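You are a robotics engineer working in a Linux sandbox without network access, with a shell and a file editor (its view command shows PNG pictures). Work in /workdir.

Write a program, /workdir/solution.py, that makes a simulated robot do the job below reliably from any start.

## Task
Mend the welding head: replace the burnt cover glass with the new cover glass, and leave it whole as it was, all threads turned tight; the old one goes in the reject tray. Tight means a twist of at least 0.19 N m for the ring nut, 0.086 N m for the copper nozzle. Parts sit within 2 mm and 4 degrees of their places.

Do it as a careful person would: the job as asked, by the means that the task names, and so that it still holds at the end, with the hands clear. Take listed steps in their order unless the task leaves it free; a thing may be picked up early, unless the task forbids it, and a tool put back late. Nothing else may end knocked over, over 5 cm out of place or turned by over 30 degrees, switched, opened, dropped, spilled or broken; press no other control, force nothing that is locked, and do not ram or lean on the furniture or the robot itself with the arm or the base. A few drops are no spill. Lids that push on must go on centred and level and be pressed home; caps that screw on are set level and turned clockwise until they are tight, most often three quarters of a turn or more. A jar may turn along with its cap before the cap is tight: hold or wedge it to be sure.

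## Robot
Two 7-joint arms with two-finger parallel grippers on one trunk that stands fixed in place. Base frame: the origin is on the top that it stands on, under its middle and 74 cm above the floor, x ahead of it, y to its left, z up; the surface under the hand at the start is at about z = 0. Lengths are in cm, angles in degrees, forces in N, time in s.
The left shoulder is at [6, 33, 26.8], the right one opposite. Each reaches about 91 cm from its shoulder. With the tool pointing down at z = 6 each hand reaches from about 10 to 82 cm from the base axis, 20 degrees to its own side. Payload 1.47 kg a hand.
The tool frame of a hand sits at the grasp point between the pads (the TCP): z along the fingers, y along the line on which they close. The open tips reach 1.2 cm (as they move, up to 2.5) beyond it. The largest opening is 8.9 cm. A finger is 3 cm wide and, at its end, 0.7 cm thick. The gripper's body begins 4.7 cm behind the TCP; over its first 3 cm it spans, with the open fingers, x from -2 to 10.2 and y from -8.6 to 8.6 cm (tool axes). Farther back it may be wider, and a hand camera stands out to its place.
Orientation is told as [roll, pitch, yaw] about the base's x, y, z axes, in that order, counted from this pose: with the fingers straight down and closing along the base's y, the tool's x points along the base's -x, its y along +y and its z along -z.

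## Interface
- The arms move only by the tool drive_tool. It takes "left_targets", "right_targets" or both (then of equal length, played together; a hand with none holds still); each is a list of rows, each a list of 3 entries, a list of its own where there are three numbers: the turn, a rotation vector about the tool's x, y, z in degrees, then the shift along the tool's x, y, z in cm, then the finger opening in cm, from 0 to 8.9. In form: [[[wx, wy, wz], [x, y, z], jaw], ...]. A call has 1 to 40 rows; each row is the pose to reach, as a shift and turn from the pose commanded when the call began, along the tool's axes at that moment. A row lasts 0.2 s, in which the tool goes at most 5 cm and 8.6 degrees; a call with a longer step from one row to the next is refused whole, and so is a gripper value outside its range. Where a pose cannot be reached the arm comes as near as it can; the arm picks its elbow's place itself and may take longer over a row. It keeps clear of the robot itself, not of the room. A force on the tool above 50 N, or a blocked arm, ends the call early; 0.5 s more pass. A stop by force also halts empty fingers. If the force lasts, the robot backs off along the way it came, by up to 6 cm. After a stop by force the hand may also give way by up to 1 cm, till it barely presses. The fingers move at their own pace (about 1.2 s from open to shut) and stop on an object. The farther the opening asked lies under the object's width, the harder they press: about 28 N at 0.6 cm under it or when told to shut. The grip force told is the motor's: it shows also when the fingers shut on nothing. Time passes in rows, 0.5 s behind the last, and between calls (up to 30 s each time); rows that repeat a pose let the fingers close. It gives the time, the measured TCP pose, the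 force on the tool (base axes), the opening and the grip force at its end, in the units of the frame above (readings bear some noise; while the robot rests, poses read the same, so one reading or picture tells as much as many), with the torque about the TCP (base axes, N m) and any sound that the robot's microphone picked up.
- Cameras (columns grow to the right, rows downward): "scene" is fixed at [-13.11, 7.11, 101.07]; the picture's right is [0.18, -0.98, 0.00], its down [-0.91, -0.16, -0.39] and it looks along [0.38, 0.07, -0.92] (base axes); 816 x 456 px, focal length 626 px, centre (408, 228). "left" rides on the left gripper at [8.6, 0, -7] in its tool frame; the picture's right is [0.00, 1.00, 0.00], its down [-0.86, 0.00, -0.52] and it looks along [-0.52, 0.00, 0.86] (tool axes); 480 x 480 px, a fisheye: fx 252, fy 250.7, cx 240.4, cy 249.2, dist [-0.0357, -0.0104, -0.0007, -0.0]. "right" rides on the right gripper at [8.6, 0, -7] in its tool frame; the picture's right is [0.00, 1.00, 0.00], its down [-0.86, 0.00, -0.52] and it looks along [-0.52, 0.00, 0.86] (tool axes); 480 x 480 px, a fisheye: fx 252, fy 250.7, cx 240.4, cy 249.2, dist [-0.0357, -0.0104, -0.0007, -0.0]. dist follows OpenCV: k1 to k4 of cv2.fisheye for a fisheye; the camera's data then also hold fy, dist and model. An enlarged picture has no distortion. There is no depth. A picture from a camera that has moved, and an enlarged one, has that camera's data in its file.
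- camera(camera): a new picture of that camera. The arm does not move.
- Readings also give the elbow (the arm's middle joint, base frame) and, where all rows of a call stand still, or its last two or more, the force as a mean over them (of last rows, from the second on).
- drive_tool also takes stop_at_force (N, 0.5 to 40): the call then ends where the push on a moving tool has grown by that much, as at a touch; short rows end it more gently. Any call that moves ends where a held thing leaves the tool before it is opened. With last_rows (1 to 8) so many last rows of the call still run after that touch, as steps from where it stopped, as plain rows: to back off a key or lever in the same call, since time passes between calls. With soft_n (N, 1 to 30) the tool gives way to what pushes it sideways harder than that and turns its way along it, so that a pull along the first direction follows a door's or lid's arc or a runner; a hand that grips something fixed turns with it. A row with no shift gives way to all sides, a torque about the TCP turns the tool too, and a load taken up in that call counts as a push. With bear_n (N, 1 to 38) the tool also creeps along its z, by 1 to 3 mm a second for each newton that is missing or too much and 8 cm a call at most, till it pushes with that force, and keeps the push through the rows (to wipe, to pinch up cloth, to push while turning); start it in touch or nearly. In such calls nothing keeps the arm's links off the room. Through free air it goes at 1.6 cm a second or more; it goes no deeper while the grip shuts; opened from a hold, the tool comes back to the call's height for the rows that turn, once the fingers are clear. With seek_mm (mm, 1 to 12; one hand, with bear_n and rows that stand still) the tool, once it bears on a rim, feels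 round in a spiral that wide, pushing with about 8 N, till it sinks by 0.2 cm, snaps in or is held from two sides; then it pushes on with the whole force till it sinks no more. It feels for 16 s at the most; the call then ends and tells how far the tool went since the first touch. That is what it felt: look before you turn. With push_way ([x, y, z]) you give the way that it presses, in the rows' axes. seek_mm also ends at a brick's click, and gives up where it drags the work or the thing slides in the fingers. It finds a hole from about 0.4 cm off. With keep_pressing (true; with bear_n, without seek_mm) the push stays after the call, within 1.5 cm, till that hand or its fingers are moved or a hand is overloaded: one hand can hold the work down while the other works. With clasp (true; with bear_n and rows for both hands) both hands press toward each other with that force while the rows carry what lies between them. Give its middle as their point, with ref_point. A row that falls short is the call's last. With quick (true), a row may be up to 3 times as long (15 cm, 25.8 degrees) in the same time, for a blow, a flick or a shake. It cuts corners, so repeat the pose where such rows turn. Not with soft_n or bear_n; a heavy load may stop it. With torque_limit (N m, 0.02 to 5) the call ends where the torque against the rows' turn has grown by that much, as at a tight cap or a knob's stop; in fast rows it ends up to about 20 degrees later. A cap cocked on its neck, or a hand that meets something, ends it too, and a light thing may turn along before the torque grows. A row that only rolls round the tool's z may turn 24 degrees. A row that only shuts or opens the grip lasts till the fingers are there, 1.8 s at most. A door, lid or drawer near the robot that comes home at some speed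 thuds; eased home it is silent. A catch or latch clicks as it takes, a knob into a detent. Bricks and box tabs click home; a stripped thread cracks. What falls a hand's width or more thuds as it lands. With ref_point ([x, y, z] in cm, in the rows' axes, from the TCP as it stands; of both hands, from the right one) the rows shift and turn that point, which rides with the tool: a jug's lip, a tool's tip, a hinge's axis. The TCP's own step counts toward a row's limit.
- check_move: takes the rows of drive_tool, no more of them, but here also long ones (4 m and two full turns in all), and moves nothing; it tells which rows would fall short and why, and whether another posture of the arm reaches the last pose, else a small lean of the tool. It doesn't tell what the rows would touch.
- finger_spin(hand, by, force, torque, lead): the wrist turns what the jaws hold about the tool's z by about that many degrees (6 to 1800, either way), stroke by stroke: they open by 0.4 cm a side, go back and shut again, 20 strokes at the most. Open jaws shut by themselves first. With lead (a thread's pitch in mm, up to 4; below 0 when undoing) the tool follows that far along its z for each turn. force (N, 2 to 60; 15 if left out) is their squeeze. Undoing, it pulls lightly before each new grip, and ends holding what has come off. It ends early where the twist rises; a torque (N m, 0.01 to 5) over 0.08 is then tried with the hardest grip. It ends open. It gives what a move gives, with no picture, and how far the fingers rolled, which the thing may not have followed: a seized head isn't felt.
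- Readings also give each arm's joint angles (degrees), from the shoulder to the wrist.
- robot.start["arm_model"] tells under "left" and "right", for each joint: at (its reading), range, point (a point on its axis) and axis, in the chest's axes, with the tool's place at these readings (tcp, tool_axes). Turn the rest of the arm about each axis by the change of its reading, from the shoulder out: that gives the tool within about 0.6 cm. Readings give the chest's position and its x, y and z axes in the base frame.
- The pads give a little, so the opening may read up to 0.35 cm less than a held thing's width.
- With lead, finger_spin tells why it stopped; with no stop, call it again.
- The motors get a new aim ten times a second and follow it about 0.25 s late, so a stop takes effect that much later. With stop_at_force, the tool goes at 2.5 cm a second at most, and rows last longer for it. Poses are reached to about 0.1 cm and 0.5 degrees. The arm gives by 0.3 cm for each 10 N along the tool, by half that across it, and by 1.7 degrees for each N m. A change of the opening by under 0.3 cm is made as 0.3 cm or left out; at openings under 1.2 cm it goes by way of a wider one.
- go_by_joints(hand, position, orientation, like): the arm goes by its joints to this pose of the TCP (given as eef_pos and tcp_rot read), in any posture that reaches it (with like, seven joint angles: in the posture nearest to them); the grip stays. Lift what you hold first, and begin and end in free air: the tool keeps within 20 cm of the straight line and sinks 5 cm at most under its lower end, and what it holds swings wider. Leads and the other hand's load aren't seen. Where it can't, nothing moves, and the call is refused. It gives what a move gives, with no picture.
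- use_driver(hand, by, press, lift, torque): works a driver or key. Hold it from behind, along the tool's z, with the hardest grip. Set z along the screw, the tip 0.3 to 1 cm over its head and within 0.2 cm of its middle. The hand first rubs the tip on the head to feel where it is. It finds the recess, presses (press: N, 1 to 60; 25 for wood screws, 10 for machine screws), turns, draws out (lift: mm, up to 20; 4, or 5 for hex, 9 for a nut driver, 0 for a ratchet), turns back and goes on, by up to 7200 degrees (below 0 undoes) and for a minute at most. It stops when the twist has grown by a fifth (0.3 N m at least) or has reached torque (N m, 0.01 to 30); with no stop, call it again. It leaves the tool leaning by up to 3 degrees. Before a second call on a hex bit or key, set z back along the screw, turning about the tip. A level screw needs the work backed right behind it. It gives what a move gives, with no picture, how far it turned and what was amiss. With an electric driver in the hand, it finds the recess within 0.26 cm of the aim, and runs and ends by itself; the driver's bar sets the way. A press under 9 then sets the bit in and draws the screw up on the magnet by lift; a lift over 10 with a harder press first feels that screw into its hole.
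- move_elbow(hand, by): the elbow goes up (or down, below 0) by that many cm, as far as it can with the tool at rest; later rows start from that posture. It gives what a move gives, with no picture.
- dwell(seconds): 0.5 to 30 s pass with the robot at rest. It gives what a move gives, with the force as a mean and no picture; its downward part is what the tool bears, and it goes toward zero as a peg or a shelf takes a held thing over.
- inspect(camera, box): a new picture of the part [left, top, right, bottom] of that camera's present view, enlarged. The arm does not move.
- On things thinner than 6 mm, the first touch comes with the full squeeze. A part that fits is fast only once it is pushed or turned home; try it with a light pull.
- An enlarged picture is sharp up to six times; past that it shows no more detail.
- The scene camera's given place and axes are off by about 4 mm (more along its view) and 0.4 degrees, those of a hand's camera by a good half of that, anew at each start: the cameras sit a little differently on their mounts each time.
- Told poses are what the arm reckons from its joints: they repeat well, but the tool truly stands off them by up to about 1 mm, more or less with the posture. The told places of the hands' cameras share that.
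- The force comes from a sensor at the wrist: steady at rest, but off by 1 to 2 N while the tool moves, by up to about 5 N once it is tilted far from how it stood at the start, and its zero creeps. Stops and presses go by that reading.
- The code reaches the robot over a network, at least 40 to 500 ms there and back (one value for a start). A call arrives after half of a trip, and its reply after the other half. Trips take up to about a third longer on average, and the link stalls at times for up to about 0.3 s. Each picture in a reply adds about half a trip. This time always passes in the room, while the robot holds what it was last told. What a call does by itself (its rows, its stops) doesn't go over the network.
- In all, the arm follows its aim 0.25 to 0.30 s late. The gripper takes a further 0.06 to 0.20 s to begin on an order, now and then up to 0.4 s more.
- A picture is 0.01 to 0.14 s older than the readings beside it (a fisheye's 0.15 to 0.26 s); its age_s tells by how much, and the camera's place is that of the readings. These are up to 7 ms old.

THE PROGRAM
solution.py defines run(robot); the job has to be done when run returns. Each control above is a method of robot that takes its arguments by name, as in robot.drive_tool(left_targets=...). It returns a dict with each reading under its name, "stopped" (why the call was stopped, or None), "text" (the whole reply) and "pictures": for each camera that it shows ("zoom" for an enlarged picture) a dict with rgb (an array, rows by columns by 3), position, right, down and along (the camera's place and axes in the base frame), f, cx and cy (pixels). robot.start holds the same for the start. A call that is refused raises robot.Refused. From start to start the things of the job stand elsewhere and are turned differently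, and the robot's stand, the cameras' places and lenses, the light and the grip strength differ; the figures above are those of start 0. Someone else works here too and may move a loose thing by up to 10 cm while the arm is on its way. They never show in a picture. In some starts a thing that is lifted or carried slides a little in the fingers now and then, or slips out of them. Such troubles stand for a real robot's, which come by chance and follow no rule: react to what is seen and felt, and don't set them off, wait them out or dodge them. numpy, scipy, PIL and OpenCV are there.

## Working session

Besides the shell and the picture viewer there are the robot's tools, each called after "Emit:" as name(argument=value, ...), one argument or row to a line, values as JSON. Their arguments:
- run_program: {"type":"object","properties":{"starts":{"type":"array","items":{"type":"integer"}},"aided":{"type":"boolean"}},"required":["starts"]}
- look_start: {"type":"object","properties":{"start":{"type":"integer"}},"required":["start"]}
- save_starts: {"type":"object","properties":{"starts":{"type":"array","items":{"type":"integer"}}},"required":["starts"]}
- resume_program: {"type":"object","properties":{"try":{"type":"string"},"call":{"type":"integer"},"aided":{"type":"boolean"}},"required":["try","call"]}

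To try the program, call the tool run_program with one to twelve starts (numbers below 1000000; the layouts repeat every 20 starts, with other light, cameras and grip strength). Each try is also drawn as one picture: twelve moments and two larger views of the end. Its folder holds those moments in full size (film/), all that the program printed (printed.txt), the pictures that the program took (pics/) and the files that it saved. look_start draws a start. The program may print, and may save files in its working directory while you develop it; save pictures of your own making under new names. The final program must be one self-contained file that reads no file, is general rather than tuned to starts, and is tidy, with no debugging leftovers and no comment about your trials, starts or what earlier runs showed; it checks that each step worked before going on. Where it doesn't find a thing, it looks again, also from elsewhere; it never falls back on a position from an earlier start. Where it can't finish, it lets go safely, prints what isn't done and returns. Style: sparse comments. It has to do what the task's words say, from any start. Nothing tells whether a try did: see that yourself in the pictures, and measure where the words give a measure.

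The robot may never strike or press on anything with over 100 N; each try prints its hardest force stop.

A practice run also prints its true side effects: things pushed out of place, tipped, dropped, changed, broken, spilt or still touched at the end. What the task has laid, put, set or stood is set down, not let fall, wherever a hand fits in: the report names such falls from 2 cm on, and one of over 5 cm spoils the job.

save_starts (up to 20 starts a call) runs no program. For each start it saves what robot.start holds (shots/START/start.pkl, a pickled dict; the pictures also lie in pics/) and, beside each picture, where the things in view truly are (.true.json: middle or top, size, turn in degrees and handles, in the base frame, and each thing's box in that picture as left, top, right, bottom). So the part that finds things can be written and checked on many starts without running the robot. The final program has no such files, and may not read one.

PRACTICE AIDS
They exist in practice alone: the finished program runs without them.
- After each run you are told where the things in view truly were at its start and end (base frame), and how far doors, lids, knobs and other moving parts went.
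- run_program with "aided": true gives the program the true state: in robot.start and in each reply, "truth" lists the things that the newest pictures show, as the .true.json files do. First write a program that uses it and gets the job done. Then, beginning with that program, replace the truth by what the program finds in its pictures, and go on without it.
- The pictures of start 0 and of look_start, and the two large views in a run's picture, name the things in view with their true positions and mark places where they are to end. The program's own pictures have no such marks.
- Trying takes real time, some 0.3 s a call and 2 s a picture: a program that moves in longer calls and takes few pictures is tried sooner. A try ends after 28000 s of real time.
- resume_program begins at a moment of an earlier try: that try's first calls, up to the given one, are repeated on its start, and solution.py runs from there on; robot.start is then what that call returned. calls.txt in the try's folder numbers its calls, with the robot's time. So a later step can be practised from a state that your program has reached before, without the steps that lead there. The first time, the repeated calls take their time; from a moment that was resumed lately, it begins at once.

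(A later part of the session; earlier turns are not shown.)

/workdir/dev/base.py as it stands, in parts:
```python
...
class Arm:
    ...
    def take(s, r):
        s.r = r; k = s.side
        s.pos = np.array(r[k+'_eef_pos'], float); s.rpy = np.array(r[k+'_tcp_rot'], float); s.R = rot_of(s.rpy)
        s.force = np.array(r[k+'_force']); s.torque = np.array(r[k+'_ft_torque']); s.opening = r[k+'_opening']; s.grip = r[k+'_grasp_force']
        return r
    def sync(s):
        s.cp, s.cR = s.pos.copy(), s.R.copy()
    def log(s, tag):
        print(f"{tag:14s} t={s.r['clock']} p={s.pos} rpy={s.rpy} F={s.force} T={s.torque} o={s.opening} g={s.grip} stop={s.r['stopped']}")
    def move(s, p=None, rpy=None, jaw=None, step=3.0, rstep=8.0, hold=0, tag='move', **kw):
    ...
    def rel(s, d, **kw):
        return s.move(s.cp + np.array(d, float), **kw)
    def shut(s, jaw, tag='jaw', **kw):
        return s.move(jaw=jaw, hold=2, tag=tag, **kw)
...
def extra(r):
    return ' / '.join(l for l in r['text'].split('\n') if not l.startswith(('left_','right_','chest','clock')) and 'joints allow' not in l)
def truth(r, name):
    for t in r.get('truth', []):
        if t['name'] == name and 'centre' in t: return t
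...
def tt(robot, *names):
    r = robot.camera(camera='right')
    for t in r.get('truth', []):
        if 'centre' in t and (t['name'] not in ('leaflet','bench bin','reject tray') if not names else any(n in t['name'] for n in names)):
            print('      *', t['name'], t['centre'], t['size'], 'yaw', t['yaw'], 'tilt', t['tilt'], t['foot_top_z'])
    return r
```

```bash
cd /workdir; cat $(ls -d runs/* | tail -1)/printed.txt | cut -c1-170
```

```text
jaw            t=84.2 p=[22.03 20.   17.  ] rpy=[-0.1  0.1  0. ] F=[-0.2  0.1  0.3] T=[-0.02  0.    0.01] o=2.2 g=27.4 stop=None
move           t=85.2 p=[22.02 20.   17.  ] rpy=[-0.1  0.1  3.1] F=[-0.1  0.   0.3] T=[-0.01 -0.02  0.  ] o=2.2 g=26.9 stop=None
      * nose cone [22.0, 20.0, 11.4] [4.2, 4.2, 7.5] yaw -87.0 tilt 0 [7.7, 15.2]
      * copper nozzle [22.0, 20.0, 15.8] [2.2, 2.2, 3.0] yaw -87.0 tilt 0 [14.3, 17.3]
move           t=86.5 p=[22. 20. 17.] rpy=[-0.1  0.1  5.7] F=[-0.1  0.1  0.1] T=[0.   0.02 0.  ] o=2.2 g=27.8 stop=None
      * nose cone [22.0, 20.0, 11.4] [4.2, 4.2, 7.5] yaw -84.0 tilt 0 [7.7, 15.2]
      * copper nozzle [22.0, 20.0, 15.8] [2.2, 2.2, 3.0] yaw -84.0 tilt 0 [14.3, 17.3]
move           t=87.6 p=[22.02 20.   17.  ] rpy=[-0.1  0.1 10.1] F=[-0.2  0.   0.1] T=[0.01 0.   0.01] o=2.2 g=27.5 stop=None
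      * nose cone [22.0, 20.0, 11.4] [4.2, 4.2, 7.5] yaw -80.0 tilt 0 [7.7, 15.2]
      * copper nozzle [22.0, 20.0, 15.8] [2.2, 2.2, 3.0] yaw -80.0 tilt 0 [14.3, 17.3]
move           t=89.0 p=[22.03 19.99 17.  ] rpy=[-0.1  0.1 15. ] F=[0.  0.  0.2] T=[0.   0.01 0.01] o=2.2 g=27.5 stop=None
      * nose cone [22.0, 20.0, 11.4] [4.2, 4.2, 7.5] yaw -75.0 tilt 0 [7.7, 15.2]
      * copper nozzle [22.0, 20.0, 15.8] [2.2, 2.2, 3.0] yaw -75.0 tilt 0 [14.3, 17.3]
move           t=90.7 p=[22.01 19.99 17.01] rpy=[-0.1  0.1 29.7] F=[-0.1 -0.1  0. ] T=[0.01 0.02 0.  ] o=2.2 g=27.5 stop=None
      * nose cone [22.0, 20.0, 11.4] [4.2, 4.2, 7.5] yaw -60.0 tilt 0 [7.7, 15.2]
      * copper nozzle [22.0, 19.9, 15.8] [2.2, 2.2, 3.0] yaw -60.0 tilt 0 [14.3, 17.3]
move           t=93.4 p=[22.02 20.   17.01] rpy=[ 0.   0.  60.2] F=[0.1 0.1 0.4] T=[0.01 0.03 0.01] o=2.2 g=27.8 stop=None
      * nose cone [22.0, 19.9, 11.4] [4.2, 4.2, 7.5] yaw -30.0 tilt 0 [7.7, 15.2]
      * copper nozzle [22.0, 19.9, 15.8] [2.2, 2.2, 3.0] yaw -30.0 tilt 0 [14.3, 17.3]
jaw            t=94.9 p=[22.01 20.   17.  ] rpy=[ 0.   0.  60.1] F=[0.2 0.1 0.2] T=[-0.01  0.04  0.01] o=3.0 g=0.1 stop=None
move           t=96.3 p=[21.94 20.04 17.11] rpy=[ -0.1   0.1 -10. ] F=[ 0.3 -0.2  0.2] T=[0.02 0.06 0.  ] o=3.0 g=0.0 stop=None
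jaw            t=98.5 p=[22.   20.02 17.01] rpy=[-0.1  0.1 -9.9] F=[ 0.  -0.1  0.4] T=[0.02 0.   0.  ] o=2.17 g=26.9 stop=None
move           t=101.0 p=[22.02 20.02 17.02] rpy=[ 0.2 -0.1 59.9] F=[0.2 0.  0.1] T=[0.02 0.01 0.  ] o=2.17 g=26.5 stop=None
      * nose cone [22.1, 20.0, 11.5] [4.2, 4.2, 7.5] yaw 40.0 tilt 1 [7.7, 15.2]
      * copper nozzle [22.1, 20.1, 15.8] [2.2, 2.2, 3.0] yaw 40.0 tilt 1 [14.3, 17.3]
pull           t=101.9 p=[21.95 19.97 17.06] rpy=[ 0.2  0.  59.8] F=[ 0.1 -0.3 -2.9] T=[-0.01  0.06  0.  ] o=2.17 g=26.9 stop=None
back           t=102.8 p=[21.97 20.02 17.06] rpy=[ 0.2 -0.1 59.8] F=[ 0.1 -0.1  0.1] T=[0.02 0.03 0.  ] o=2.17 g=27.0 stop=None
jaw            t=104.4 p=[21.96 20.01 17.03] rpy=[ 0.2 -0.1 59.8] F=[0.1 0.  0. ] T=[0.02 0.03 0.  ] o=3.0 g=0.1 stop=None
move           t=105.8 p=[21.96 20.01 17.06] rpy=[  0.1   0.  -10.1] F=[ 0.2 -0.1  0.1] T=[0.02 0.04 0.  ] o=3.0 g=0.0 stop=None
jaw            t=107.7 p=[21.99 19.99 17.06] rpy=[  0.1   0.  -10.1] F=[ 0.1 -0.1  0.2] T=[-0.01  0.02  0.01] o=2.17 g=27.2 stop=None
move           t=110.1 p=[22.   19.97 17.06] rpy=[ 0.1  0.  60. ] F=[0.2 0.  0.1] T=[0.01 0.04 0.  ] o=2.17 g=27.4 stop=None
      * nose cone [22.0, 20.0, 11.4] [4.2, 4.2, 7.5] yaw 110.0 tilt 0 [7.7, 15.2]
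      * copper nozzle [22.1, 20.0, 15.8] [2.2, 2.2, 3.0] yaw 110.0 tilt 0 [14.3, 17.3]
pull           t=111.1 p=[21.98 19.93 17.12] rpy=[ 0.1  0.  59.9] F=[-0.1  0.1 -2.8] T=[0.05 0.   0.  ] o=2.17 g=27.3 stop=None
back           t=111.9 p=[21.99 20.02 17.06] rpy=[ 0.1  0.  59.9] F=[ 0.2 -0.1  0.1] T=[0.   0.05 0.  ] o=2.17 g=26.9 stop=None
jaw            t=113.5 p=[22.   20.04 17.09] rpy=[ 0.1  0.  59.9] F=[ 0.2 -0.1  0.1] T=[0.02 0.03 0.  ] o=2.96 g=0.1 stop=None
move           t=115.0 p=[21.98 20.05 17.1 ] rpy=[  0.1   0.  -10.1] F=[ 0.2 -0.1  0.2] T=[0.01 0.03 0.  ] o=2.96 g=0.0 stop=None
jaw            t=116.6 p=[21.97 20.06 17.13] rpy=[  0.1   0.  -10. ] F=[ 0.1 -0.1  0.3] T=[0.02 0.01 0.  ] o=2.2 g=27.2 stop=None
move           t=119.0 p=[21.96 20.03 17.14] rpy=[-0.1 -0.2 60.1] F=[0.5 0.2 0.1] T=[0.05 0.   0.  ] o=2.2 g=27.3 stop=None
      * nose cone [22.0, 20.0, 11.5] [4.2, 4.2, 7.5] yaw -180.0 tilt 1 [7.7, 15.2]
      * copper nozzle [22.0, 20.0, 15.8] [2.2, 2.2, 3.0] yaw -180.0 tilt 1 [14.3, 17.3]
pull           t=120.0 p=[21.94 20.02 17.15] rpy=[-0.1 -0.1 60. ] F=[ 0.2  0.2 -1.5] T=[0.03 0.05 0.  ] o=2.2 g=26.7 stop=None
back           t=120.8 p=[21.95 20.03 17.14] rpy=[-0.1 -0.1 60. ] F=[0.2 0.  0. ] T=[0.03 0.02 0.  ] o=2.2 g=27.2 stop=None
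jaw            t=122.5 p=[21.95 20.03 17.14] rpy=[-0.1 -0.2 60. ] F=[ 0.2 -0.1  0.3] T=[0.01 0.04 0.01] o=3.0 g=0.0 stop=None
move           t=123.9 p=[21.97 20.03 17.1 ] rpy=[  0.3  -0.1 -10.3] F=[0.1 0.  0.1] T=[-0.02  0.02  0.01] o=3.0 g=0.1 stop=None
jaw            t=125.9 p=[21.98 20.03 17.12] rpy=[  0.4  -0.1 -10.2] F=[ 0.2 -0.1  0.2] T=[0.01 0.04 0.  ] o=2.17 g=27.6 stop=None
move           t=128.4 p=[21.97 20.04 17.13] rpy=[ 0.1 -0.2 60. ] F=[ 0.1 -0.1 -0.2] T=[0.05 0.07 0.  ] o=2.17 g=26.6 stop=None
      * nose cone [22.1, 20.0, 11.5] [4.2, 4.2, 7.5] yaw -109.0 tilt 1 [7.7, 15.2]
      * copper nozzle [22.0, 20.1, 15.8] [2.2, 2.2, 3.0] yaw -109.0 tilt 1 [14.3, 17.3]
pull           t=129.3 p=[21.96 20.03 17.14] rpy=[ 0.  -0.1 59.9] F=[ 0.2 -0.2 -1.8] T=[0.06 0.06 0.  ] o=2.17 g=27.5 stop=None
back           t=130.2 p=[21.96 20.04 17.14] rpy=[ 0.  -0.2 59.9] F=[ 0.3 -0.3 -0.2] T=[ 0.05  0.06 -0.01] o=2.17 g=27.5 stop=None
jaw            t=131.8 p=[21.96 20.04 17.13] rpy=[ 0.  -0.2 59.9] F=[ 0.2 -0.2  0. ] T=[0.04 0.04 0.01] o=2.96 g=0.0 stop=None
move           t=133.3 p=[21.93 20.   17.1 ] rpy=[  0.1  -0.1 -10.2] F=[ 0.  -0.3 -0.2] T=[ 0.04  0.02 -0.01] o=2.96 g=0.1 stop=None
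jaw            t=135.2 p=[21.96 20.   17.15] rpy=[  0.2  -0.1 -10.1] F=[ 0.1 -0.2  0.3] T=[ 0.01  0.02 -0.01] o=2.17 g=27.5 stop=None
move           t=137.6 p=[21.99 20.03 17.21] rpy=[ 0.1 -0.2 60.1] F=[0.6 0.1 0. ] T=[0.   0.02 0.  ] o=2.17 g=27.2 stop=None
      * nose cone [22.0, 20.0, 11.4] [4.2, 4.2, 7.5] yaw -39.0 tilt 0 [7.7, 15.2]
      * copper nozzle [22.0, 20.1, 15.8] [2.2, 2.2, 3.0] yaw -39.0 tilt 0 [14.3, 17.3]
pull           t=138.6 p=[21.98 20.01 17.22] rpy=[ 0.1 -0.1 60. ] F=[ 0.3 -0.1 -1.6] T=[-0.01  0.06  0.  ] o=2.17 g=27.0 stop=None
back           t=139.4 p=[21.99 20.03 17.21] rpy=[ 0.2 -0.2 60. ] F=[0.1 0.2 0. ] T=[0.   0.03 0.01] o=2.17 g=27.2 stop=None
jaw            t=140.8 p=[21.99 20.03 17.21] rpy=[ 0.2 -0.2 60. ] F=[0.2 0.  0.1] T=[0.   0.04 0.01] o=3.0 g=0.0 stop=None
move           t=142.2 p=[22.05 20.02 17.2 ] rpy=[  0.1  -0.1 -10.3] F=[ 0.2 -0.1  0. ] T=[0.01 0.04 0.  ] o=3.0 g=0.1 stop=None
jaw            t=144.1 p=[22.03 20.03 17.2 ] rpy=[  0.1  -0.1 -10.1] F=[0.2 0.1 0.3] T=[-0.01  0.05  0.01] o=2.2 g=27.6 stop=None
move           t=146.5 p=[22.   20.03 17.21] rpy=[ 0.  -0.1 59.8] F=[ 0.8 -0.2  0.2] T=[-0.02  0.    0.  ] o=2.2 g=27.3 stop=None
      * nose cone [22.0, 20.0, 11.4] [4.2, 4.2, 7.5] yaw 31.0 tilt 0 [7.7, 15.2]
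      * copper nozzle [22.0, 20.0, 15.8] [2.2, 2.2, 3.0] yaw 31.0 tilt 0 [14.3, 17.3]
pull           t=147.5 p=[21.98 20.01 17.23] rpy=[ 0.  -0.1 59.8] F=[ 0.2  0.1 -1.4] T=[-0.01  0.02  0.  ] o=2.2 g=27.0 stop=None
back           t=148.3 p=[21.99 20.03 17.22] rpy=[ 0.1 -0.2 59.8] F=[0.4 0.2 0.2] T=[0.   0.06 0.01] o=2.2 g=26.8 stop=None
jaw            t=149.9 p=[21.99 20.03 17.22] rpy=[ 0.1 -0.2 59.8] F=[0.3 0.  0.2] T=[-0.01  0.06  0.  ] o=3.0 g=0.1 stop=None
move           t=151.4 p=[22.07 20.01 17.25] rpy=[  0.   -0.1 -10.5] F=[0.3 0.1 0. ] T=[-0.01  0.05  0.  ] o=3.0 g=0.1 stop=None
jaw            t=153.2 p=[21.98 19.99 17.25] rpy=[ 0.  -0.1 -9.8] F=[0.3 0.  0.2] T=[0.   0.05 0.  ] o=2.17 g=27.4 stop=None
move           t=155.7 p=[22.02 20.   17.26] rpy=[-0.1 -0.2 59.9] F=[ 0.2 -0.1  0.2] T=[0.02 0.04 0.  ] o=2.17 g=26.8 stop=None
      * nose cone [22.1, 20.0, 11.5] [4.2, 4.2, 7.5] yaw 101.0 tilt 1 [7.7, 15.2]
      * copper nozzle [22.1, 20.0, 15.8] [2.2, 2.2, 3.0] yaw 101.0 tilt 1 [14.3, 17.3]
pull           t=156.6 p=[22.01 19.99 17.27] rpy=[-0.1 -0.2 59.9] F=[ 0.1  0.1 -1.5] T=[0.02 0.05 0.  ] o=2.17 g=26.5 stop=None
back           t=157.4 p=[22.02 20.01 17.26] rpy=[-0.1 -0.2 59.9] F=[ 0.1 -0.2  0.1] T=[0.02 0.05 0.01] o=2.17 g=27.7 stop=None
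jaw            t=158.9 p=[22.02 20.   17.26] rpy=[-0.1 -0.2 59.9] F=[0.1 0.  0.1] T=[-0.01  0.03  0.  ] o=2.96 g=0.0 stop=None
move           t=160.4 p=[22.   20.01 17.16] rpy=[  0.2   0.  -10.1] F=[ 0.4  0.  -0.1] T=[0.01 0.06 0.01] o=2.96 g=0.0 stop=None
jaw            t=162.2 p=[21.99 20.03 17.3 ] rpy=[  0.3   0.  -10.1] F=[ 0.1 -0.2  2.5] T=[-0.03  0.05 -0.01] o=2.17 g=26.8 stop=None
move           t=164.7 p=[21.99 20.01 17.29] rpy=[ 0.  -0.2 60.1] F=[ 0.  -0.5  2.2] T=[-0.02  0.03  0.  ] o=2.17 g=26.4 stop=None
      * nose cone [22.0, 20.0, 11.4] [4.2, 4.2, 7.5] yaw 168.0 tilt 0 [7.7, 15.2]
      * copper nozzle [22.0, 20.0, 15.8] [2.2, 2.2, 3.0] yaw 168.0 tilt 0 [14.3, 17.3]
pull           t=166.4 p=[21.99 19.96 17.35] rpy=[ 0.1 -0.1 60. ] F=[ 0.   0.1 -3.4] T=[0.03 0.05 0.  ] o=2.17 g=26.5 stop=None
back           t=167.3 p=[21.98 20.07 17.32] rpy=[ 0.1 -0.2 60. ] F=[ 0.1 -0.1 -1.7] T=[0.01 0.04 0.  ] o=2.17 g=27.0 stop=None
```

```bash
cd /workdir; python3 - <<'EOF'
import pickle
for i in range(20):
    s=pickle.load(open(f'shots/{i}/start.pkl','rb'))
    print(i,s['pictures']['scene']['position'],s['left_joint angles'],s['right_joint angles'])
EOF
cat >> dev/base.py <<'EOF'
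def park_left(L, ang=140, rad=42, z=42):
    c = np.array([6., 33.]); d = L.cp[:2]-c; a0 = np.degrees(np.arctan2(d[1], d[0])); r0 = np.linalg.norm(d)
    n = int(np.ceil(abs(ang-a0)/6)); rows = []
    for i in range(1, n+1):
        t = i/n; a = np.radians(a0+(ang-a0)*t); r = r0+(rad-r0)*t
        p = np.array([c[0]+r*np.cos(a), c[1]+r*np.sin(a), L.cp[2]+(z-L.cp[2])*min(1, 3*t)])
        rows.append([[0, 0, -(ang-a0)*t], list(L.cR.T@(p-L.cp)), 8.9])
    r = L.take(L.robot.drive_tool(left_targets=rows)); L.sync(); L.log('park'); print(extra(r), r['left_joint angles'])
def allow(r):
    print('    ', [l for l in r['text'].split('\n') if 'joints allow' in l], r['right_joint angles'])
EOF
cat > dev/e4.py <<'EOF'
def run(robot):
    A = Arm(robot, 'right'); L = Arm(robot, 'left')
    H = np.array(truth(robot.start, 'copper nozzle')['centre'])
    park_left(L)
    allow(A.move([H[0], H[1], 22], [0,0,0], jaw=6.2, step=4.5))
    allow(A.move([H[0], H[1], 14.2]))
    allow(A.move([H[0], H[1], 10], step=0.3, stop_at_force=3))
    pic = tt(robot, 'nut', 'cone')['pictures']['right']
    A.rel([0,0,0.3])
    allow(A.shut(4.5))
    pic = tt(robot, 'nut', 'cone')['pictures']['right']
    for y in (2, 4, 7, 10, 20, 60):
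        A.move(rpy=[0,0,y], rstep=8, hold=1)
    tt(robot, 'nut', 'cone')
EOF
cat dev/base.py dev/e4.py > solution.py
```

```text
0 [-13.11   7.11 101.07] [-55.1, -22.6, 17.9, 114.5, 6.8, 87.2, 141.2] [49.0, -3.6, 5.6, 91.2, 0.3, 92.5, -125.4]
1 [  6.28 115.18  62.04] [76.7, -41.0, -40.5, 116.0, -25.4, 96.7, -139.3] [52.2, -15.7, -13.4, 106.7, -3.6, 88.5, -140.6]
2 [ 32.26 -61.8   43.7 ] [-39.8, -35.1, 18.0, 130.2, 10.3, 83.6, 153.9] [45.3, 5.1, 4.1, 89.2, -0.4, 85.7, -130.6]
3 [-52.15 -30.77  44.22] [67.1, -38.1, -25.9, 115.6, -15.8, 99.2, -136.4] [38.3, -2.9, 3.8, 86.5, 0.2, 96.4, -138.0]
4 [ -2.88 131.07  59.76] [-46.5, -31.0, 14.2, 118.3, 7.3, 92.0, 145.9] [40.6, 1.1, 4.5, 84.4, -0.1, 94.6, -134.9]
5 [ 12.87 -77.09  38.43] [62.9, -34.9, -23.0, 111.3, -13.5, 101.3, -139.1] [48.1, -14.0, -10.1, 99.8, -2.4, 94.0, -141.8]
6 [ 1.85 80.96 39.77] [76.5, -38.8, -38.4, 107.1, -23.6, 103.8, -141.1] [55.6, -18.9, -17.1, 105.7, -5.5, 92.5, -140.8]
7 [ -7.74 116.42  69.39] [56.6, -47.6, -31.2, 126.2, -22.6, 96.4, -148.2] [44.5, -15.3, 4.1, 109.7, 0.9, 85.7, -131.8]
8 [ -6.7  102.03  38.53] [-45.4, -27.6, 9.0, 124.6, 4.2, 82.7, 142.1] [45.4, 4.9, 4.2, 93.9, -0.4, 81.1, -130.3]
9 [-41.18 145.88  54.93] [85.2, -47.2, -41.2, 111.9, -30.1, 104.9, -134.0] [48.0, -14.4, -10.2, 99.5, -2.6, 94.7, -142.0]
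10 [  0.2  124.85  43.37] [67.8, -37.4, -26.9, 117.7, -16.0, 96.4, -136.0] [41.3, -11.2, -3.5, 95.2, -0.6, 95.9, -142.3]
11 [-48.32 -41.02  42.89] [77.0, -40.4, -41.5, 118.0, -25.5, 94.0, -138.9] [44.8, -14.8, -6.7, 111.6, -1.7, 83.1, -141.5]
12 [ 11.83 -52.1   54.53] [-40.1, -21.0, 5.3, 113.0, 1.9, 87.8, 144.7] [47.0, -4.8, 5.9, 88.4, 0.5, 96.4, -127.1]
13 [ -5.4    3.69 100.82] [-59.3, -15.5, 32.8, 102.4, 8.3, 90.6, 152.7] [46.2, 6.5, 4.3, 89.8, -0.5, 83.7, -129.4]
14 [-104.99  -72.02   84.11] [-92.7, -15.6, 17.8, 109.8, 4.7, 85.1, 104.0] [50.1, -2.9, 4.5, 87.7, 0.2, 95.2, -125.4]
15 [-4.73 77.73 51.99] [66.7, -42.2, -24.9, 115.6, -16.9, 103.2, -136.2] [43.7, -11.9, -5.7, 96.6, -1.3, 95.3, -142.1]
16 [-43.73 149.2   59.22] [55.8, -44.4, -30.8, 124.9, -21.0, 94.9, -149.1] [36.2, -10.0, 3.5, 109.7, 0.6, 80.3, -140.6]
17 [-16.26  -3.41 133.02] [72.8, -57.2, -31.5, 115.5, -28.9, 114.5, -138.5] [29.2, 10.6, 12.5, 81.9, -2.3, 87.8, -138.2]
18 [-11.11   1.89  77.83] [-52.9, -27.7, 27.6, 119.6, 12.5, 85.4, 150.8] [49.7, -5.2, 4.2, 94.7, 0.4, 90.5, -126.1]
19 [-11.1  114.38  66.26] [55.2, -44.8, -31.1, 127.7, -21.4, 92.5, -149.0] [28.0, 2.4, 7.4, 94.7, -0.3, 83.0, -144.6]
```

Emit:
run_program(
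  starts=[0,14],
  aided=true,
)

```text
start 0: the program ran to its end; ended at 20 s after 15 calls; force stops 0; side effects: head nut is still touched; picture: runs/006_start0/film.png
truly, at the start (base frame, cm): new cover glass middle [27.6, -2.0, 0.8], turned -42.0 degrees; nose cone middle [22.0, 20.0, 11.4], turned -90.0 degrees; spatter shield middle [22.0, 20.0, 13.9], turned -90.0 degrees; ring nut middle [22.0, 20.0, 9.0], turned -90.0 degrees; copper nozzle middle [22.0, 20.0, 15.8], turned -90.0 degrees; reject tray top [16.8, -1.2, 0.4], turned -73.0 degrees; leaflet middle [44.4, 20.9, 13.3], turned -82.0 degrees; bench bin middle [53.0, 62.0, 4.3], turned -90.0 degrees; reject tray middle [16.8, -1.2, 1.3], turned -73.0 degrees
truly, at the end (base frame, cm): new cover glass middle [27.6, -2.0, 0.8], turned -42.0 degrees; nose cone middle [22.0, 20.0, 11.4], turned -90.0 degrees; spatter shield middle [22.0, 20.0, 13.9], turned -90.0 degrees; ring nut middle [22.0, 20.0, 9.0], turned -30.0 degrees; copper nozzle middle [22.0, 20.0, 15.8], turned -90.0 degrees; reject tray top [16.8, -1.2, 0.4], turned -73.0 degrees; leaflet middle [44.4, 20.9, 13.3], turned -82.0 degrees; reject tray middle [16.8, -1.2, 1.3], turned -73.0 degrees
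]"] [59.4, 17.2, 15.9, 97.0, -5.1, 66.7, -103.4]
move           t=7.5 p=[22.02 20.01 14.19] rpy=[-0.1  0.   0.1] F=[0.  0.1 0.3] T=[-0.01  0.    0.  ] o=6.19 g=0.0 stop=None
     ["right joints allow a turn about the tool's z of: [290.0, -80.0]"] [59.0, 21.7, 15.9, 104.2, -7.1, 55.3, -102.1]
move           t=9.6 p=[22.03 20.03 12.6 ] rpy=[-0.1  0.   0.1] F=[ 0.1 -0.3  1. ] T=[ 0.04  0.02 -0.01] o=6.19 g=0.0 stop=stopped in row 7 (right hand): the force on the tool changed by as much as was asked; the commanded pose now lies on the row's line, as far along as the tool got
    stopped in row 7 (right hand): the force on the tool changed by as much as was asked; the commanded pose now lies on the row's line, as far along as the tool got
     ["right joints allow a turn about the tool's z of: [310.0, -100.0]"] [59.0, 23.0, 15.9, 105.2, -7.7, 53.0, -101.7]
      * nose cone [22.0, 20.0, 11.4] [4.2, 4.2, 7.5] yaw -90.0 tilt 0 [7.7, 15.2]
      * ring nut [22.0, 20.0, 9.0] [5.2, 5.2, 4.5] yaw -90.0 tilt 0 [6.8, 11.3]
move           t=10.5 p=[22.04 20.05 12.93] rpy=[0.  0.  0.1] F=[ 0.1 -0.2  0.1] T=[ 0.03  0.02 -0.01] o=6.19 g=0.1 stop=None
jaw            t=12.7 p=[22.03 20.   12.91] rpy=[-0.1  0.   0.1] F=[ 0.2 -0.4  0.2] T=[ 0.02  0.04 -0.01] o=5.21 g=27.0 stop=None
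     ["right joints allow a turn about the tool's z of: [310.0, -100.0]"] [58.9, 22.7, 16.0, 105.0, -7.6, 53.5, -101.8]
      * nose cone [22.0, 20.0, 11.4] [4.2, 4.2, 7.5] yaw -90.0 tilt 0 [7.7, 15.2]
      * ring nut [22.0, 20.0, 9.0] [5.2, 5.2, 4.5] yaw -90.0 tilt 0 [6.8, 11.3]
move           t=13.8 p=[22.03 20.   12.91] rpy=[-0.1  0.   1.3] F=[-0.2  0.   0. ] T=[ 0.01  0.04 -0.36] o=5.21 g=27.3 stop=None
move           t=14.9 p=[22.04 20.   12.91] rpy=[-0.1  0.1  3.4] F=[-0.3  0.1  0.1] T=[ 0.01  0.03 -0.33] o=5.21 g=27.4 stop=None
move           t=15.9 p=[22.04 20.01 12.91] rpy=[-0.1  0.1  6.3] F=[-0.3  0.1  0. ] T=[ 0.01 -0.01 -0.34] o=5.21 g=27.1 stop=None
move           t=16.9 p=[22.04 20.01 12.91] rpy=[-0.1  0.1  9.3] F=[0.  0.1 0. ] T=[ 0.01  0.   -0.28] o=5.21 g=27.2 stop=None
move           t=18.2 p=[22.03 20.02 12.92] rpy=[-0.1  0.1 19.7] F=[0.1 0.2 0.3] T=[-0.01  0.01 -0.13] o=5.21 g=27.2 stop=None
move           t=20.0 p=[21.99 20.07 12.94] rpy=[ 0.   0.1 59.7] F=[-0.3  0.2  0.1] T=[-0.01  0.    0.01] o=5.21 g=27.7 stop=None
      * nose cone [22.0, 20.0, 11.4] [4.2, 4.2, 7.5] yaw -90.0 tilt 0 [7.7, 15.2]
      * ring nut [22.0, 20.0, 9.0] [5.2, 5.2, 4.5] yaw -30.0 tilt 0 [6.8, 11.3]

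start 14: the program ran to its end; ended at 24 s after 15 calls; force stops 0; side effects: head nut is still touched; picture: runs/006_start14/film.png
truly, at the start (base frame, cm): new cover glass middle [4.6, 10.3, 0.8], turned 76.0 degrees; nose cone middle [12.0, 20.0, 11.4], turned -90.0 degrees; spatter shield middle [12.0, 20.0, 13.9], turned -90.0 degrees; ring nut middle [12.0, 20.0, 9.0], turned -90.0 degrees; copper nozzle middle [12.0, 20.0, 15.8], turned -90.0 degrees; reject tray top [12.6, 0.5, 0.4], turned -90.0 degrees; leaflet middle [38.3, 17.9, 13.3], turned -94.0 degrees; bench bin middle [43.0, 78.0, 4.3], turned -93.0 degrees; bench bin middle [43.0, 62.0, 4.3], turned -90.0 degrees
truly, at the end (base frame, cm): new cover glass middle [4.6, 10.3, 0.8], turned 76.0 degrees; nose cone middle [12.0, 20.0, 11.4], turned -90.0 degrees; spatter shield middle [12.0, 20.0, 13.9], turned -90.0 degrees; ring nut middle [12.0, 20.0, 9.0], turned -42.0 degrees; copper nozzle middle [12.0, 20.0, 15.8], turned -90.0 degrees; reject tray top [12.6, 0.5, 0.4], turned -90.0 degrees; reject tray middle [12.6, 0.5, 1.3], turned -90.0 degrees; leaflet middle [38.3, 17.9, 13.3], turned -94.0 degrees
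 of: [20.0, -10.0]"] [64.8, 13.3, 20.6, 102.7, -5.2, 64.9, -92.9]
move           t=8.4 p=[12.13 20.   14.2 ] rpy=[-0.1  0.   0. ] F=[-0.1  0.   0.2] T=[ 0.02 -0.01  0.01] o=6.2 g=0.0 stop=None
     ["right joints allow a turn about the tool's z of: [30.0, 0.0]"] [64.8, 18.3, 20.4, 109.5, -7.9, 53.6, -91.1]
move           t=10.6 p=[12.15 20.02 12.63] rpy=[ 0.  -0.1  0. ] F=[ 0.  -0.1  1.1] T=[0.   0.   0.01] o=6.2 g=0.1 stop=stopped in row 7 (right hand): the force on the tool changed by as much as was asked; the commanded pose now lies on the row's line, as far along as the tool got
    stopped in row 7 (right hand): the force on the tool changed by as much as was asked; the commanded pose now lies on the row's line, as far along as the tool got
     ["right joints allow a turn about the tool's z of: [30.0, 0.0]"] [64.8, 19.7, 20.3, 110.4, -8.7, 51.4, -90.6]
      * nose cone [12.0, 20.0, 11.4] [4.2, 4.2, 7.5] yaw -90.0 tilt 0 [7.7, 15.2]
      * ring nut [12.0, 20.0, 9.0] [5.2, 5.2, 4.5] yaw -90.0 tilt 0 [6.8, 11.3]
move           t=12.7 p=[12.03 20.05 12.84] rpy=[-0.1 -0.1  0. ] F=[0. 0. 0.] T=[ 0.01 -0.02  0.01] o=6.2 g=0.1 stop=None
jaw            t=14.4 p=[12.05 19.99 12.85] rpy=[-0.2 -0.1  0. ] F=[ 0.1 -2.5  0.8] T=[-0.04  0.01  0.01] o=5.2 g=17.7 stop=None
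     ["right joints allow a turn about the tool's z of: [30.0, -90.0]"] [64.8, 19.5, 20.4, 110.2, -8.6, 51.9, -90.5]
      * nose cone [12.0, 20.0, 11.4] [4.2, 4.2, 7.5] yaw -90.0 tilt 0 [7.7, 15.2]
      * ring nut [12.0, 20.0, 9.0] [5.2, 5.2, 4.5] yaw -90.0 tilt 0 [6.8, 11.3]
move           t=15.9 p=[12.04 19.99 12.83] rpy=[-0.1  0.   1.4] F=[-0.5 -0.4  0. ] T=[ 0.    0.   -0.22] o=5.2 g=18.2 stop=None
move           t=17.1 p=[12.09 19.99 12.82] rpy=[-0.2 -0.1  3.4] F=[ 1.   0.1 -0.1] T=[-0.02 -0.01 -0.18] o=5.2 g=18.1 stop=None
move           t=18.2 p=[11.98 19.96 12.85] rpy=[0.1 0.3 7. ] F=[-1.4  0.2 -0.1] T=[-0.06  0.05 -0.05] o=5.16 g=16.7 stop=None
move           t=20.2 p=[12.08 19.98 12.84] rpy=[ 0.   0.2 10. ] F=[ 2.5 -0.5  0. ] T=[-0.06 -0.03  0.  ] o=5.12 g=16.4 stop=None
move           t=21.6 p=[12.01 19.95 12.84] rpy=[-0.1  0.2 19.5] F=[ 2.  -2.2  0.2] T=[ 0.05 -0.01 -0.31] o=5.12 g=16.0 stop=None
move           t=23.5 p=[12.03 19.92 12.85] rpy=[-0.1  0.1 59.8] F=[ 2.2 -2.3 -0.1] T=[-0.14 -0.15 -0.05] o=5.12 g=15.2 stop=None
      * nose cone [12.0, 20.0, 11.4] [4.2, 4.2, 7.5] yaw -90.0 tilt 0 [7.7, 15.2]
      * ring nut [12.0, 20.0, 9.0] [5.2, 5.2, 4.5] yaw -42.0 tilt 0 [6.8, 11.3]
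```

```bash
cd /workdir; for d in $(ls -d runs/* | tail -2); do echo $d; cat $d/printed.txt | cut -c1-200; done
```

```text
runs/006_start0
park           t=4.4 p=[-26.19  59.98  42.05] rpy=[ -0.3   0.  108.1] F=[-0.2 -0.1 -0.4] T=[ 0.02 -0.03  0.01] o=8.87 g=0.0 stop=None
 [-101.3, -10.5, -33.8, 94.3, -5.6, 94.6, 153.1]
move           t=6.3 p=[21.94 20.05 22.06] rpy=[-0.2  0.   0.1] F=[ 0.1 -0.2  0.4] T=[0.04 0.03 0.  ] o=6.19 g=0.0 stop=None
     ["right joints allow a turn about the tool's z of: [50.0, -70.0]"] [59.4, 17.2, 15.9, 97.0, -5.1, 66.7, -103.4]
move           t=7.5 p=[22.02 20.01 14.19] rpy=[-0.1  0.   0.1] F=[0.  0.1 0.3] T=[-0.01  0.    0.  ] o=6.19 g=0.0 stop=None
     ["right joints allow a turn about the tool's z of: [290.0, -80.0]"] [59.0, 21.7, 15.9, 104.2, -7.1, 55.3, -102.1]
move           t=9.6 p=[22.03 20.03 12.6 ] rpy=[-0.1  0.   0.1] F=[ 0.1 -0.3  1. ] T=[ 0.04  0.02 -0.01] o=6.19 g=0.0 stop=stopped in row 7 (right hand): the force on the tool changed by as much as wa
    stopped in row 7 (right hand): the force on the tool changed by as much as was asked; the commanded pose now lies on the row's line, as far along as the tool got
     ["right joints allow a turn about the tool's z of: [310.0, -100.0]"] [59.0, 23.0, 15.9, 105.2, -7.7, 53.0, -101.7]
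      * nose cone [22.0, 20.0, 11.4] [4.2, 4.2, 7.5] yaw -90.0 tilt 0 [7.7, 15.2]
      * ring nut [22.0, 20.0, 9.0] [5.2, 5.2, 4.5] yaw -90.0 tilt 0 [6.8, 11.3]
move           t=10.5 p=[22.04 20.05 12.93] rpy=[0.  0.  0.1] F=[ 0.1 -0.2  0.1] T=[ 0.03  0.02 -0.01] o=6.19 g=0.1 stop=None
jaw            t=12.7 p=[22.03 20.   12.91] rpy=[-0.1  0.   0.1] F=[ 0.2 -0.4  0.2] T=[ 0.02  0.04 -0.01] o=5.21 g=27.0 stop=None
     ["right joints allow a turn about the tool's z of: [310.0, -100.0]"] [58.9, 22.7, 16.0, 105.0, -7.6, 53.5, -101.8]
      * nose cone [22.0, 20.0, 11.4] [4.2, 4.2, 7.5] yaw -90.0 tilt 0 [7.7, 15.2]
      * ring nut [22.0, 20.0, 9.0] [5.2, 5.2, 4.5] yaw -90.0 tilt 0 [6.8, 11.3]
move           t=13.8 p=[22.03 20.   12.91] rpy=[-0.1  0.   1.3] F=[-0.2  0.   0. ] T=[ 0.01  0.04 -0.36] o=5.21 g=27.3 stop=None
move           t=14.9 p=[22.04 20.   12.91] rpy=[-0.1  0.1  3.4] F=[-0.3  0.1  0.1] T=[ 0.01  0.03 -0.33] o=5.21 g=27.4 stop=None
move           t=15.9 p=[22.04 20.01 12.91] rpy=[-0.1  0.1  6.3] F=[-0.3  0.1  0. ] T=[ 0.01 -0.01 -0.34] o=5.21 g=27.1 stop=None
move           t=16.9 p=[22.04 20.01 12.91] rpy=[-0.1  0.1  9.3] F=[0.  0.1 0. ] T=[ 0.01  0.   -0.28] o=5.21 g=27.2 stop=None
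move           t=18.2 p=[22.03 20.02 12.92] rpy=[-0.1  0.1 19.7] F=[0.1 0.2 0.3] T=[-0.01  0.01 -0.13] o=5.21 g=27.2 stop=None
move           t=20.0 p=[21.99 20.07 12.94] rpy=[ 0.   0.1 59.7] F=[-0.3  0.2  0.1] T=[-0.01  0.    0.01] o=5.21 g=27.7 stop=None
      * nose cone [22.0, 20.0, 11.4] [4.2, 4.2, 7.5] yaw -90.0 tilt 0 [7.7, 15.2]
      * ring nut [22.0, 20.0, 9.0] [5.2, 5.2, 4.5] yaw -30.0 tilt 0 [6.8, 11.3]
runs/006_start14
park           t=3.9 p=[-26.11  60.    42.  ] rpy=[-0.1  0.3 68.4] F=[-0.2 -0.2  0.3] T=[ 0.03 -0.03  0.  ] o=8.88 g=0.1 stop=None
 [-121.9, -9.0, -15.7, 94.6, -2.7, 94.3, 110.8]
move           t=7.1 p=[12.06 19.99 22.  ] rpy=[ 0.  -0.1  0. ] F=[0.1 0.1 0. ] T=[-0.02  0.01  0.01] o=6.2 g=0.1 stop=None
     ["right joints allow a turn about the tool's z of: [20.0, -10.0]"] [64.8, 13.3, 20.6, 102.7, -5.2, 64.9, -92.9]
move           t=8.4 p=[12.13 20.   14.2 ] rpy=[-0.1  0.   0. ] F=[-0.1  0.   0.2] T=[ 0.02 -0.01  0.01] o=6.2 g=0.0 stop=None
     ["right joints allow a turn about the tool's z of: [30.0, 0.0]"] [64.8, 18.3, 20.4, 109.5, -7.9, 53.6, -91.1]
move           t=10.6 p=[12.15 20.02 12.63] rpy=[ 0.  -0.1  0. ] F=[ 0.  -0.1  1.1] T=[0.   0.   0.01] o=6.2 g=0.1 stop=stopped in row 7 (right hand): the force on the tool changed by as much as was a
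    stopped in row 7 (right hand): the force on the tool changed by as much as was asked; the commanded pose now lies on the row's line, as far along as the tool got
     ["right joints allow a turn about the tool's z of: [30.0, 0.0]"] [64.8, 19.7, 20.3, 110.4, -8.7, 51.4, -90.6]
      * nose cone [12.0, 20.0, 11.4] [4.2, 4.2, 7.5] yaw -90.0 tilt 0 [7.7, 15.2]
      * ring nut [12.0, 20.0, 9.0] [5.2, 5.2, 4.5] yaw -90.0 tilt 0 [6.8, 11.3]
move           t=12.7 p=[12.03 20.05 12.84] rpy=[-0.1 -0.1  0. ] F=[0. 0. 0.] T=[ 0.01 -0.02  0.01] o=6.2 g=0.1 stop=None
jaw            t=14.4 p=[12.05 19.99 12.85] rpy=[-0.2 -0.1  0. ] F=[ 0.1 -2.5  0.8] T=[-0.04  0.01  0.01] o=5.2 g=17.7 stop=None
     ["right joints allow a turn about the tool's z of: [30.0, -90.0]"] [64.8, 19.5, 20.4, 110.2, -8.6, 51.9, -90.5]
      * nose cone [12.0, 20.0, 11.4] [4.2, 4.2, 7.5] yaw -90.0 tilt 0 [7.7, 15.2]
      * ring nut [12.0, 20.0, 9.0] [5.2, 5.2, 4.5] yaw -90.0 tilt 0 [6.8, 11.3]
move           t=15.9 p=[12.04 19.99 12.83] rpy=[-0.1  0.   1.4] F=[-0.5 -0.4  0. ] T=[ 0.    0.   -0.22] o=5.2 g=18.2 stop=None
move           t=17.1 p=[12.09 19.99 12.82] rpy=[-0.2 -0.1  3.4] F=[ 1.   0.1 -0.1] T=[-0.02 -0.01 -0.18] o=5.2 g=18.1 stop=None
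move           t=18.2 p=[11.98 19.96 12.85] rpy=[0.1 0.3 7. ] F=[-1.4  0.2 -0.1] T=[-0.06  0.05 -0.05] o=5.16 g=16.7 stop=None
move           t=20.2 p=[12.08 19.98 12.84] rpy=[ 0.   0.2 10. ] F=[ 2.5 -0.5  0. ] T=[-0.06 -0.03  0.  ] o=5.12 g=16.4 stop=None
move           t=21.6 p=[12.01 19.95 12.84] rpy=[-0.1  0.2 19.5] F=[ 2.  -2.2  0.2] T=[ 0.05 -0.01 -0.31] o=5.12 g=16.0 stop=None
move           t=23.5 p=[12.03 19.92 12.85] rpy=[-0.1  0.1 59.8] F=[ 2.2 -2.3 -0.1] T=[-0.14 -0.15 -0.05] o=5.12 g=15.2 stop=None
      * nose cone [12.0, 20.0, 11.4] [4.2, 4.2, 7.5] yaw -90.0 tilt 0 [7.7, 15.2]
      * ring nut [12.0, 20.0, 9.0] [5.2, 5.2, 4.5] yaw -42.0 tilt 0 [6.8, 11.3]
```

```bash
cd /workdir; cat runs/006_start0/calls.txt | tail -3; cat > dev/e5.py <<'EOF'
def run(robot):
    A = Arm(robot, 'right'); A.jaw = 4.5
    for k in range(9):
        A.sync()
        rows = [[[0,0,0],[0,0,0],5.8]] + [[[0,0,20*i],[0,0,0],5.8] for i in range(1,6)] + [[[0,0,100],[0,0,0],5.8],[[0,0,100],[0,0,0],4.5]]
        rows += [[[0,0,100-20*i],[0,0,0],4.5] for i in range(1,6)]
        r = A.take(robot.drive_tool(right_targets=rows)); A.log('stroke'); print(extra(r))
        A.sync(); z = A.pos[2]
        A.rel([0,0,0.25], tag='pull')
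        tt(robot, 'nut', 'cone')
        if A.force[2] > -3: break
        A.move([22,20,z+0.02], tag='back')
EOF
cat dev/base.py dev/e5.py > solution.py
```

```text
13 18.2 s drive_tool
14 20.0 s drive_tool
15 20.1 s camera
```

Emit:
resume_program(
  try="006_start0",
  call=14,
  aided=true,
)

```text
start 0: the program ran to its end; ended at 71 s after 31 calls; force stops 0; side effects: head nut is still touched; picture: runs/007_start0/film.png
truly, at the start (base frame, cm): new cover glass middle [27.6, -2.0, 0.8], turned -42.0 degrees; nose cone middle [22.0, 20.0, 11.4], turned -90.0 degrees; spatter shield middle [22.0, 20.0, 13.9], turned -90.0 degrees; ring nut middle [22.0, 20.0, 9.0], turned -90.0 degrees; copper nozzle middle [22.0, 20.0, 15.8], turned -90.0 degrees; reject tray top [16.8, -1.2, 0.4], turned -73.0 degrees; leaflet middle [44.4, 20.9, 13.3], turned -82.0 degrees; bench bin middle [53.0, 62.0, 4.3], turned -90.0 degrees; reject tray middle [16.8, -1.2, 1.3], turned -73.0 degrees
truly, at the end (base frame, cm): new cover glass middle [27.6, -2.0, 0.8], turned -42.0 degrees; nose cone middle [22.0, 20.0, 11.4], turned -90.0 degrees; spatter shield middle [22.0, 20.0, 13.9], turned -90.0 degrees; ring nut middle [22.0, 20.0, 9.4], turned 26.0 degrees; copper nozzle middle [22.0, 20.0, 15.8], turned -90.0 degrees; reject tray top [16.8, -1.2, 0.4], turned -73.0 degrees; leaflet middle [44.4, 20.9, 13.3], turned -82.0 degrees; reject tray middle [16.8, -1.2, 1.3], turned -73.0 degrees
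pull           t=44.0 p=[21.98 20.07 13.01] rpy=[ 0.1 -0.4 60.3] F=[-1.5  6.3 -3.3] T=[ 0.05 -0.12 -0.04] o=5.17 g=27.1 stop=None
      * nose cone [22.0, 20.0, 11.4] [4.2, 4.2, 7.5] yaw -90.0 tilt 0 [7.7, 15.2]
      * ring nut [22.0, 20.0, 9.2] [5.2, 5.2, 4.5] yaw 10.0 tilt 0 [6.9, 11.4]
back           t=44.9 p=[21.98 20.07 13.01] rpy=[ 0.1 -0.4 60.3] F=[-2.   4.2 -0.1] T=[ 0.   -0.09 -0.04] o=5.17 g=27.4 stop=None
stroke         t=49.9 p=[22.02 20.09 13.08] rpy=[ 0.2 -0.4 60. ] F=[-0.9  3.7  0.1] T=[ 0.17  0.09 -0.04] o=5.17 g=27.7 stop=None

pull           t=50.7 p=[22.02 20.09 13.08] rpy=[ 0.2 -0.4 60. ] F=[ 0.2  8.  -4.4] T=[ 0.18  0.06 -0.04] o=5.17 g=27.0 stop=None
      * nose cone [22.0, 20.0, 11.4] [4.2, 4.2, 7.5] yaw -90.0 tilt 0 [7.7, 15.2]
      * ring nut [22.0, 20.0, 9.2] [5.2, 5.2, 4.5] yaw 110.0 tilt 0 [7.0, 11.5]
back           t=51.7 p=[22.02 20.08 13.08] rpy=[ 0.2 -0.6 60.3] F=[-0.4  8.5  0.1] T=[ 0.19  0.02 -0.04] o=5.17 g=26.8 stop=None
stroke         t=56.4 p=[21.98 20.02 13.08] rpy=[ 0.1 -0.6 60.1] F=[ 0.8  7.  -0.1] T=[-0.03 -0.18 -0.04] o=5.07 g=25.9 stop=None

pull           t=57.3 p=[21.98 20.02 13.08] rpy=[ 0.2 -0.6 60.2] F=[ 0.2  8.9 -3.6] T=[ 0.04 -0.18 -0.02] o=5.07 g=26.7 stop=None
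      * nose cone [22.0, 20.0, 11.4] [4.2, 4.2, 7.5] yaw -90.0 tilt 0 [7.7, 15.2]
      * ring nut [22.0, 20.0, 9.3] [5.2, 5.2, 4.5] yaw -153.0 tilt 0 [7.0, 11.5]
back           t=58.2 p=[21.98 20.02 13.08] rpy=[ 0.2 -0.6 60.2] F=[-0.2  6.6  0. ] T=[ 0.   -0.15 -0.04] o=5.07 g=25.3 stop=None
stroke         t=63.4 p=[22.   20.04 13.07] rpy=[ 0.3 -0.7 59.6] F=[ 0.8  7.3 -0.1] T=[ 0.14  0.06 -0.05] o=5.07 g=26.1 stop=None

pull           t=64.2 p=[22.   20.04 13.07] rpy=[ 0.3 -0.8 59.7] F=[ 0.9 12.1 -6.4] T=[ 0.22  0.03 -0.04] o=5.07 g=26.2 stop=None
      * nose cone [22.0, 20.0, 11.4] [4.2, 4.2, 7.5] yaw -90.0 tilt 0 [7.7, 15.2]
      * ring nut [22.0, 20.0, 9.3] [5.2, 5.2, 4.5] yaw -64.0 tilt 0 [7.1, 11.6]
back           t=65.1 p=[21.99 20.04 13.07] rpy=[ 0.3 -0.8 59.7] F=[ 1.6 10.8  0. ] T=[0.17 0.05 0.  ] o=5.07 g=26.0 stop=None
stroke         t=70.1 p=[22.1  20.24 13.14] rpy=[ 0.4 -1.  60. ] F=[ 1.5 15.1  0.1] T=[ 0.27 -0.11 -0.06] o=5.07 g=27.1 stop=None

pull           t=70.9 p=[22.08 20.19 13.15] rpy=[ 0.4 -0.8 60. ] F=[ 1.7 15.8 -2.6] T=[ 0.26 -0.11 -0.05] o=5.07 g=27.1 stop=None
      * nose cone [22.0, 20.0, 11.4] [4.2, 4.2, 7.5] yaw -90.0 tilt 0 [7.7, 15.2]
      * ring nut [22.0, 20.0, 9.4] [5.2, 5.2, 4.5] yaw 26.0 tilt 0 [7.1, 11.6]
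```

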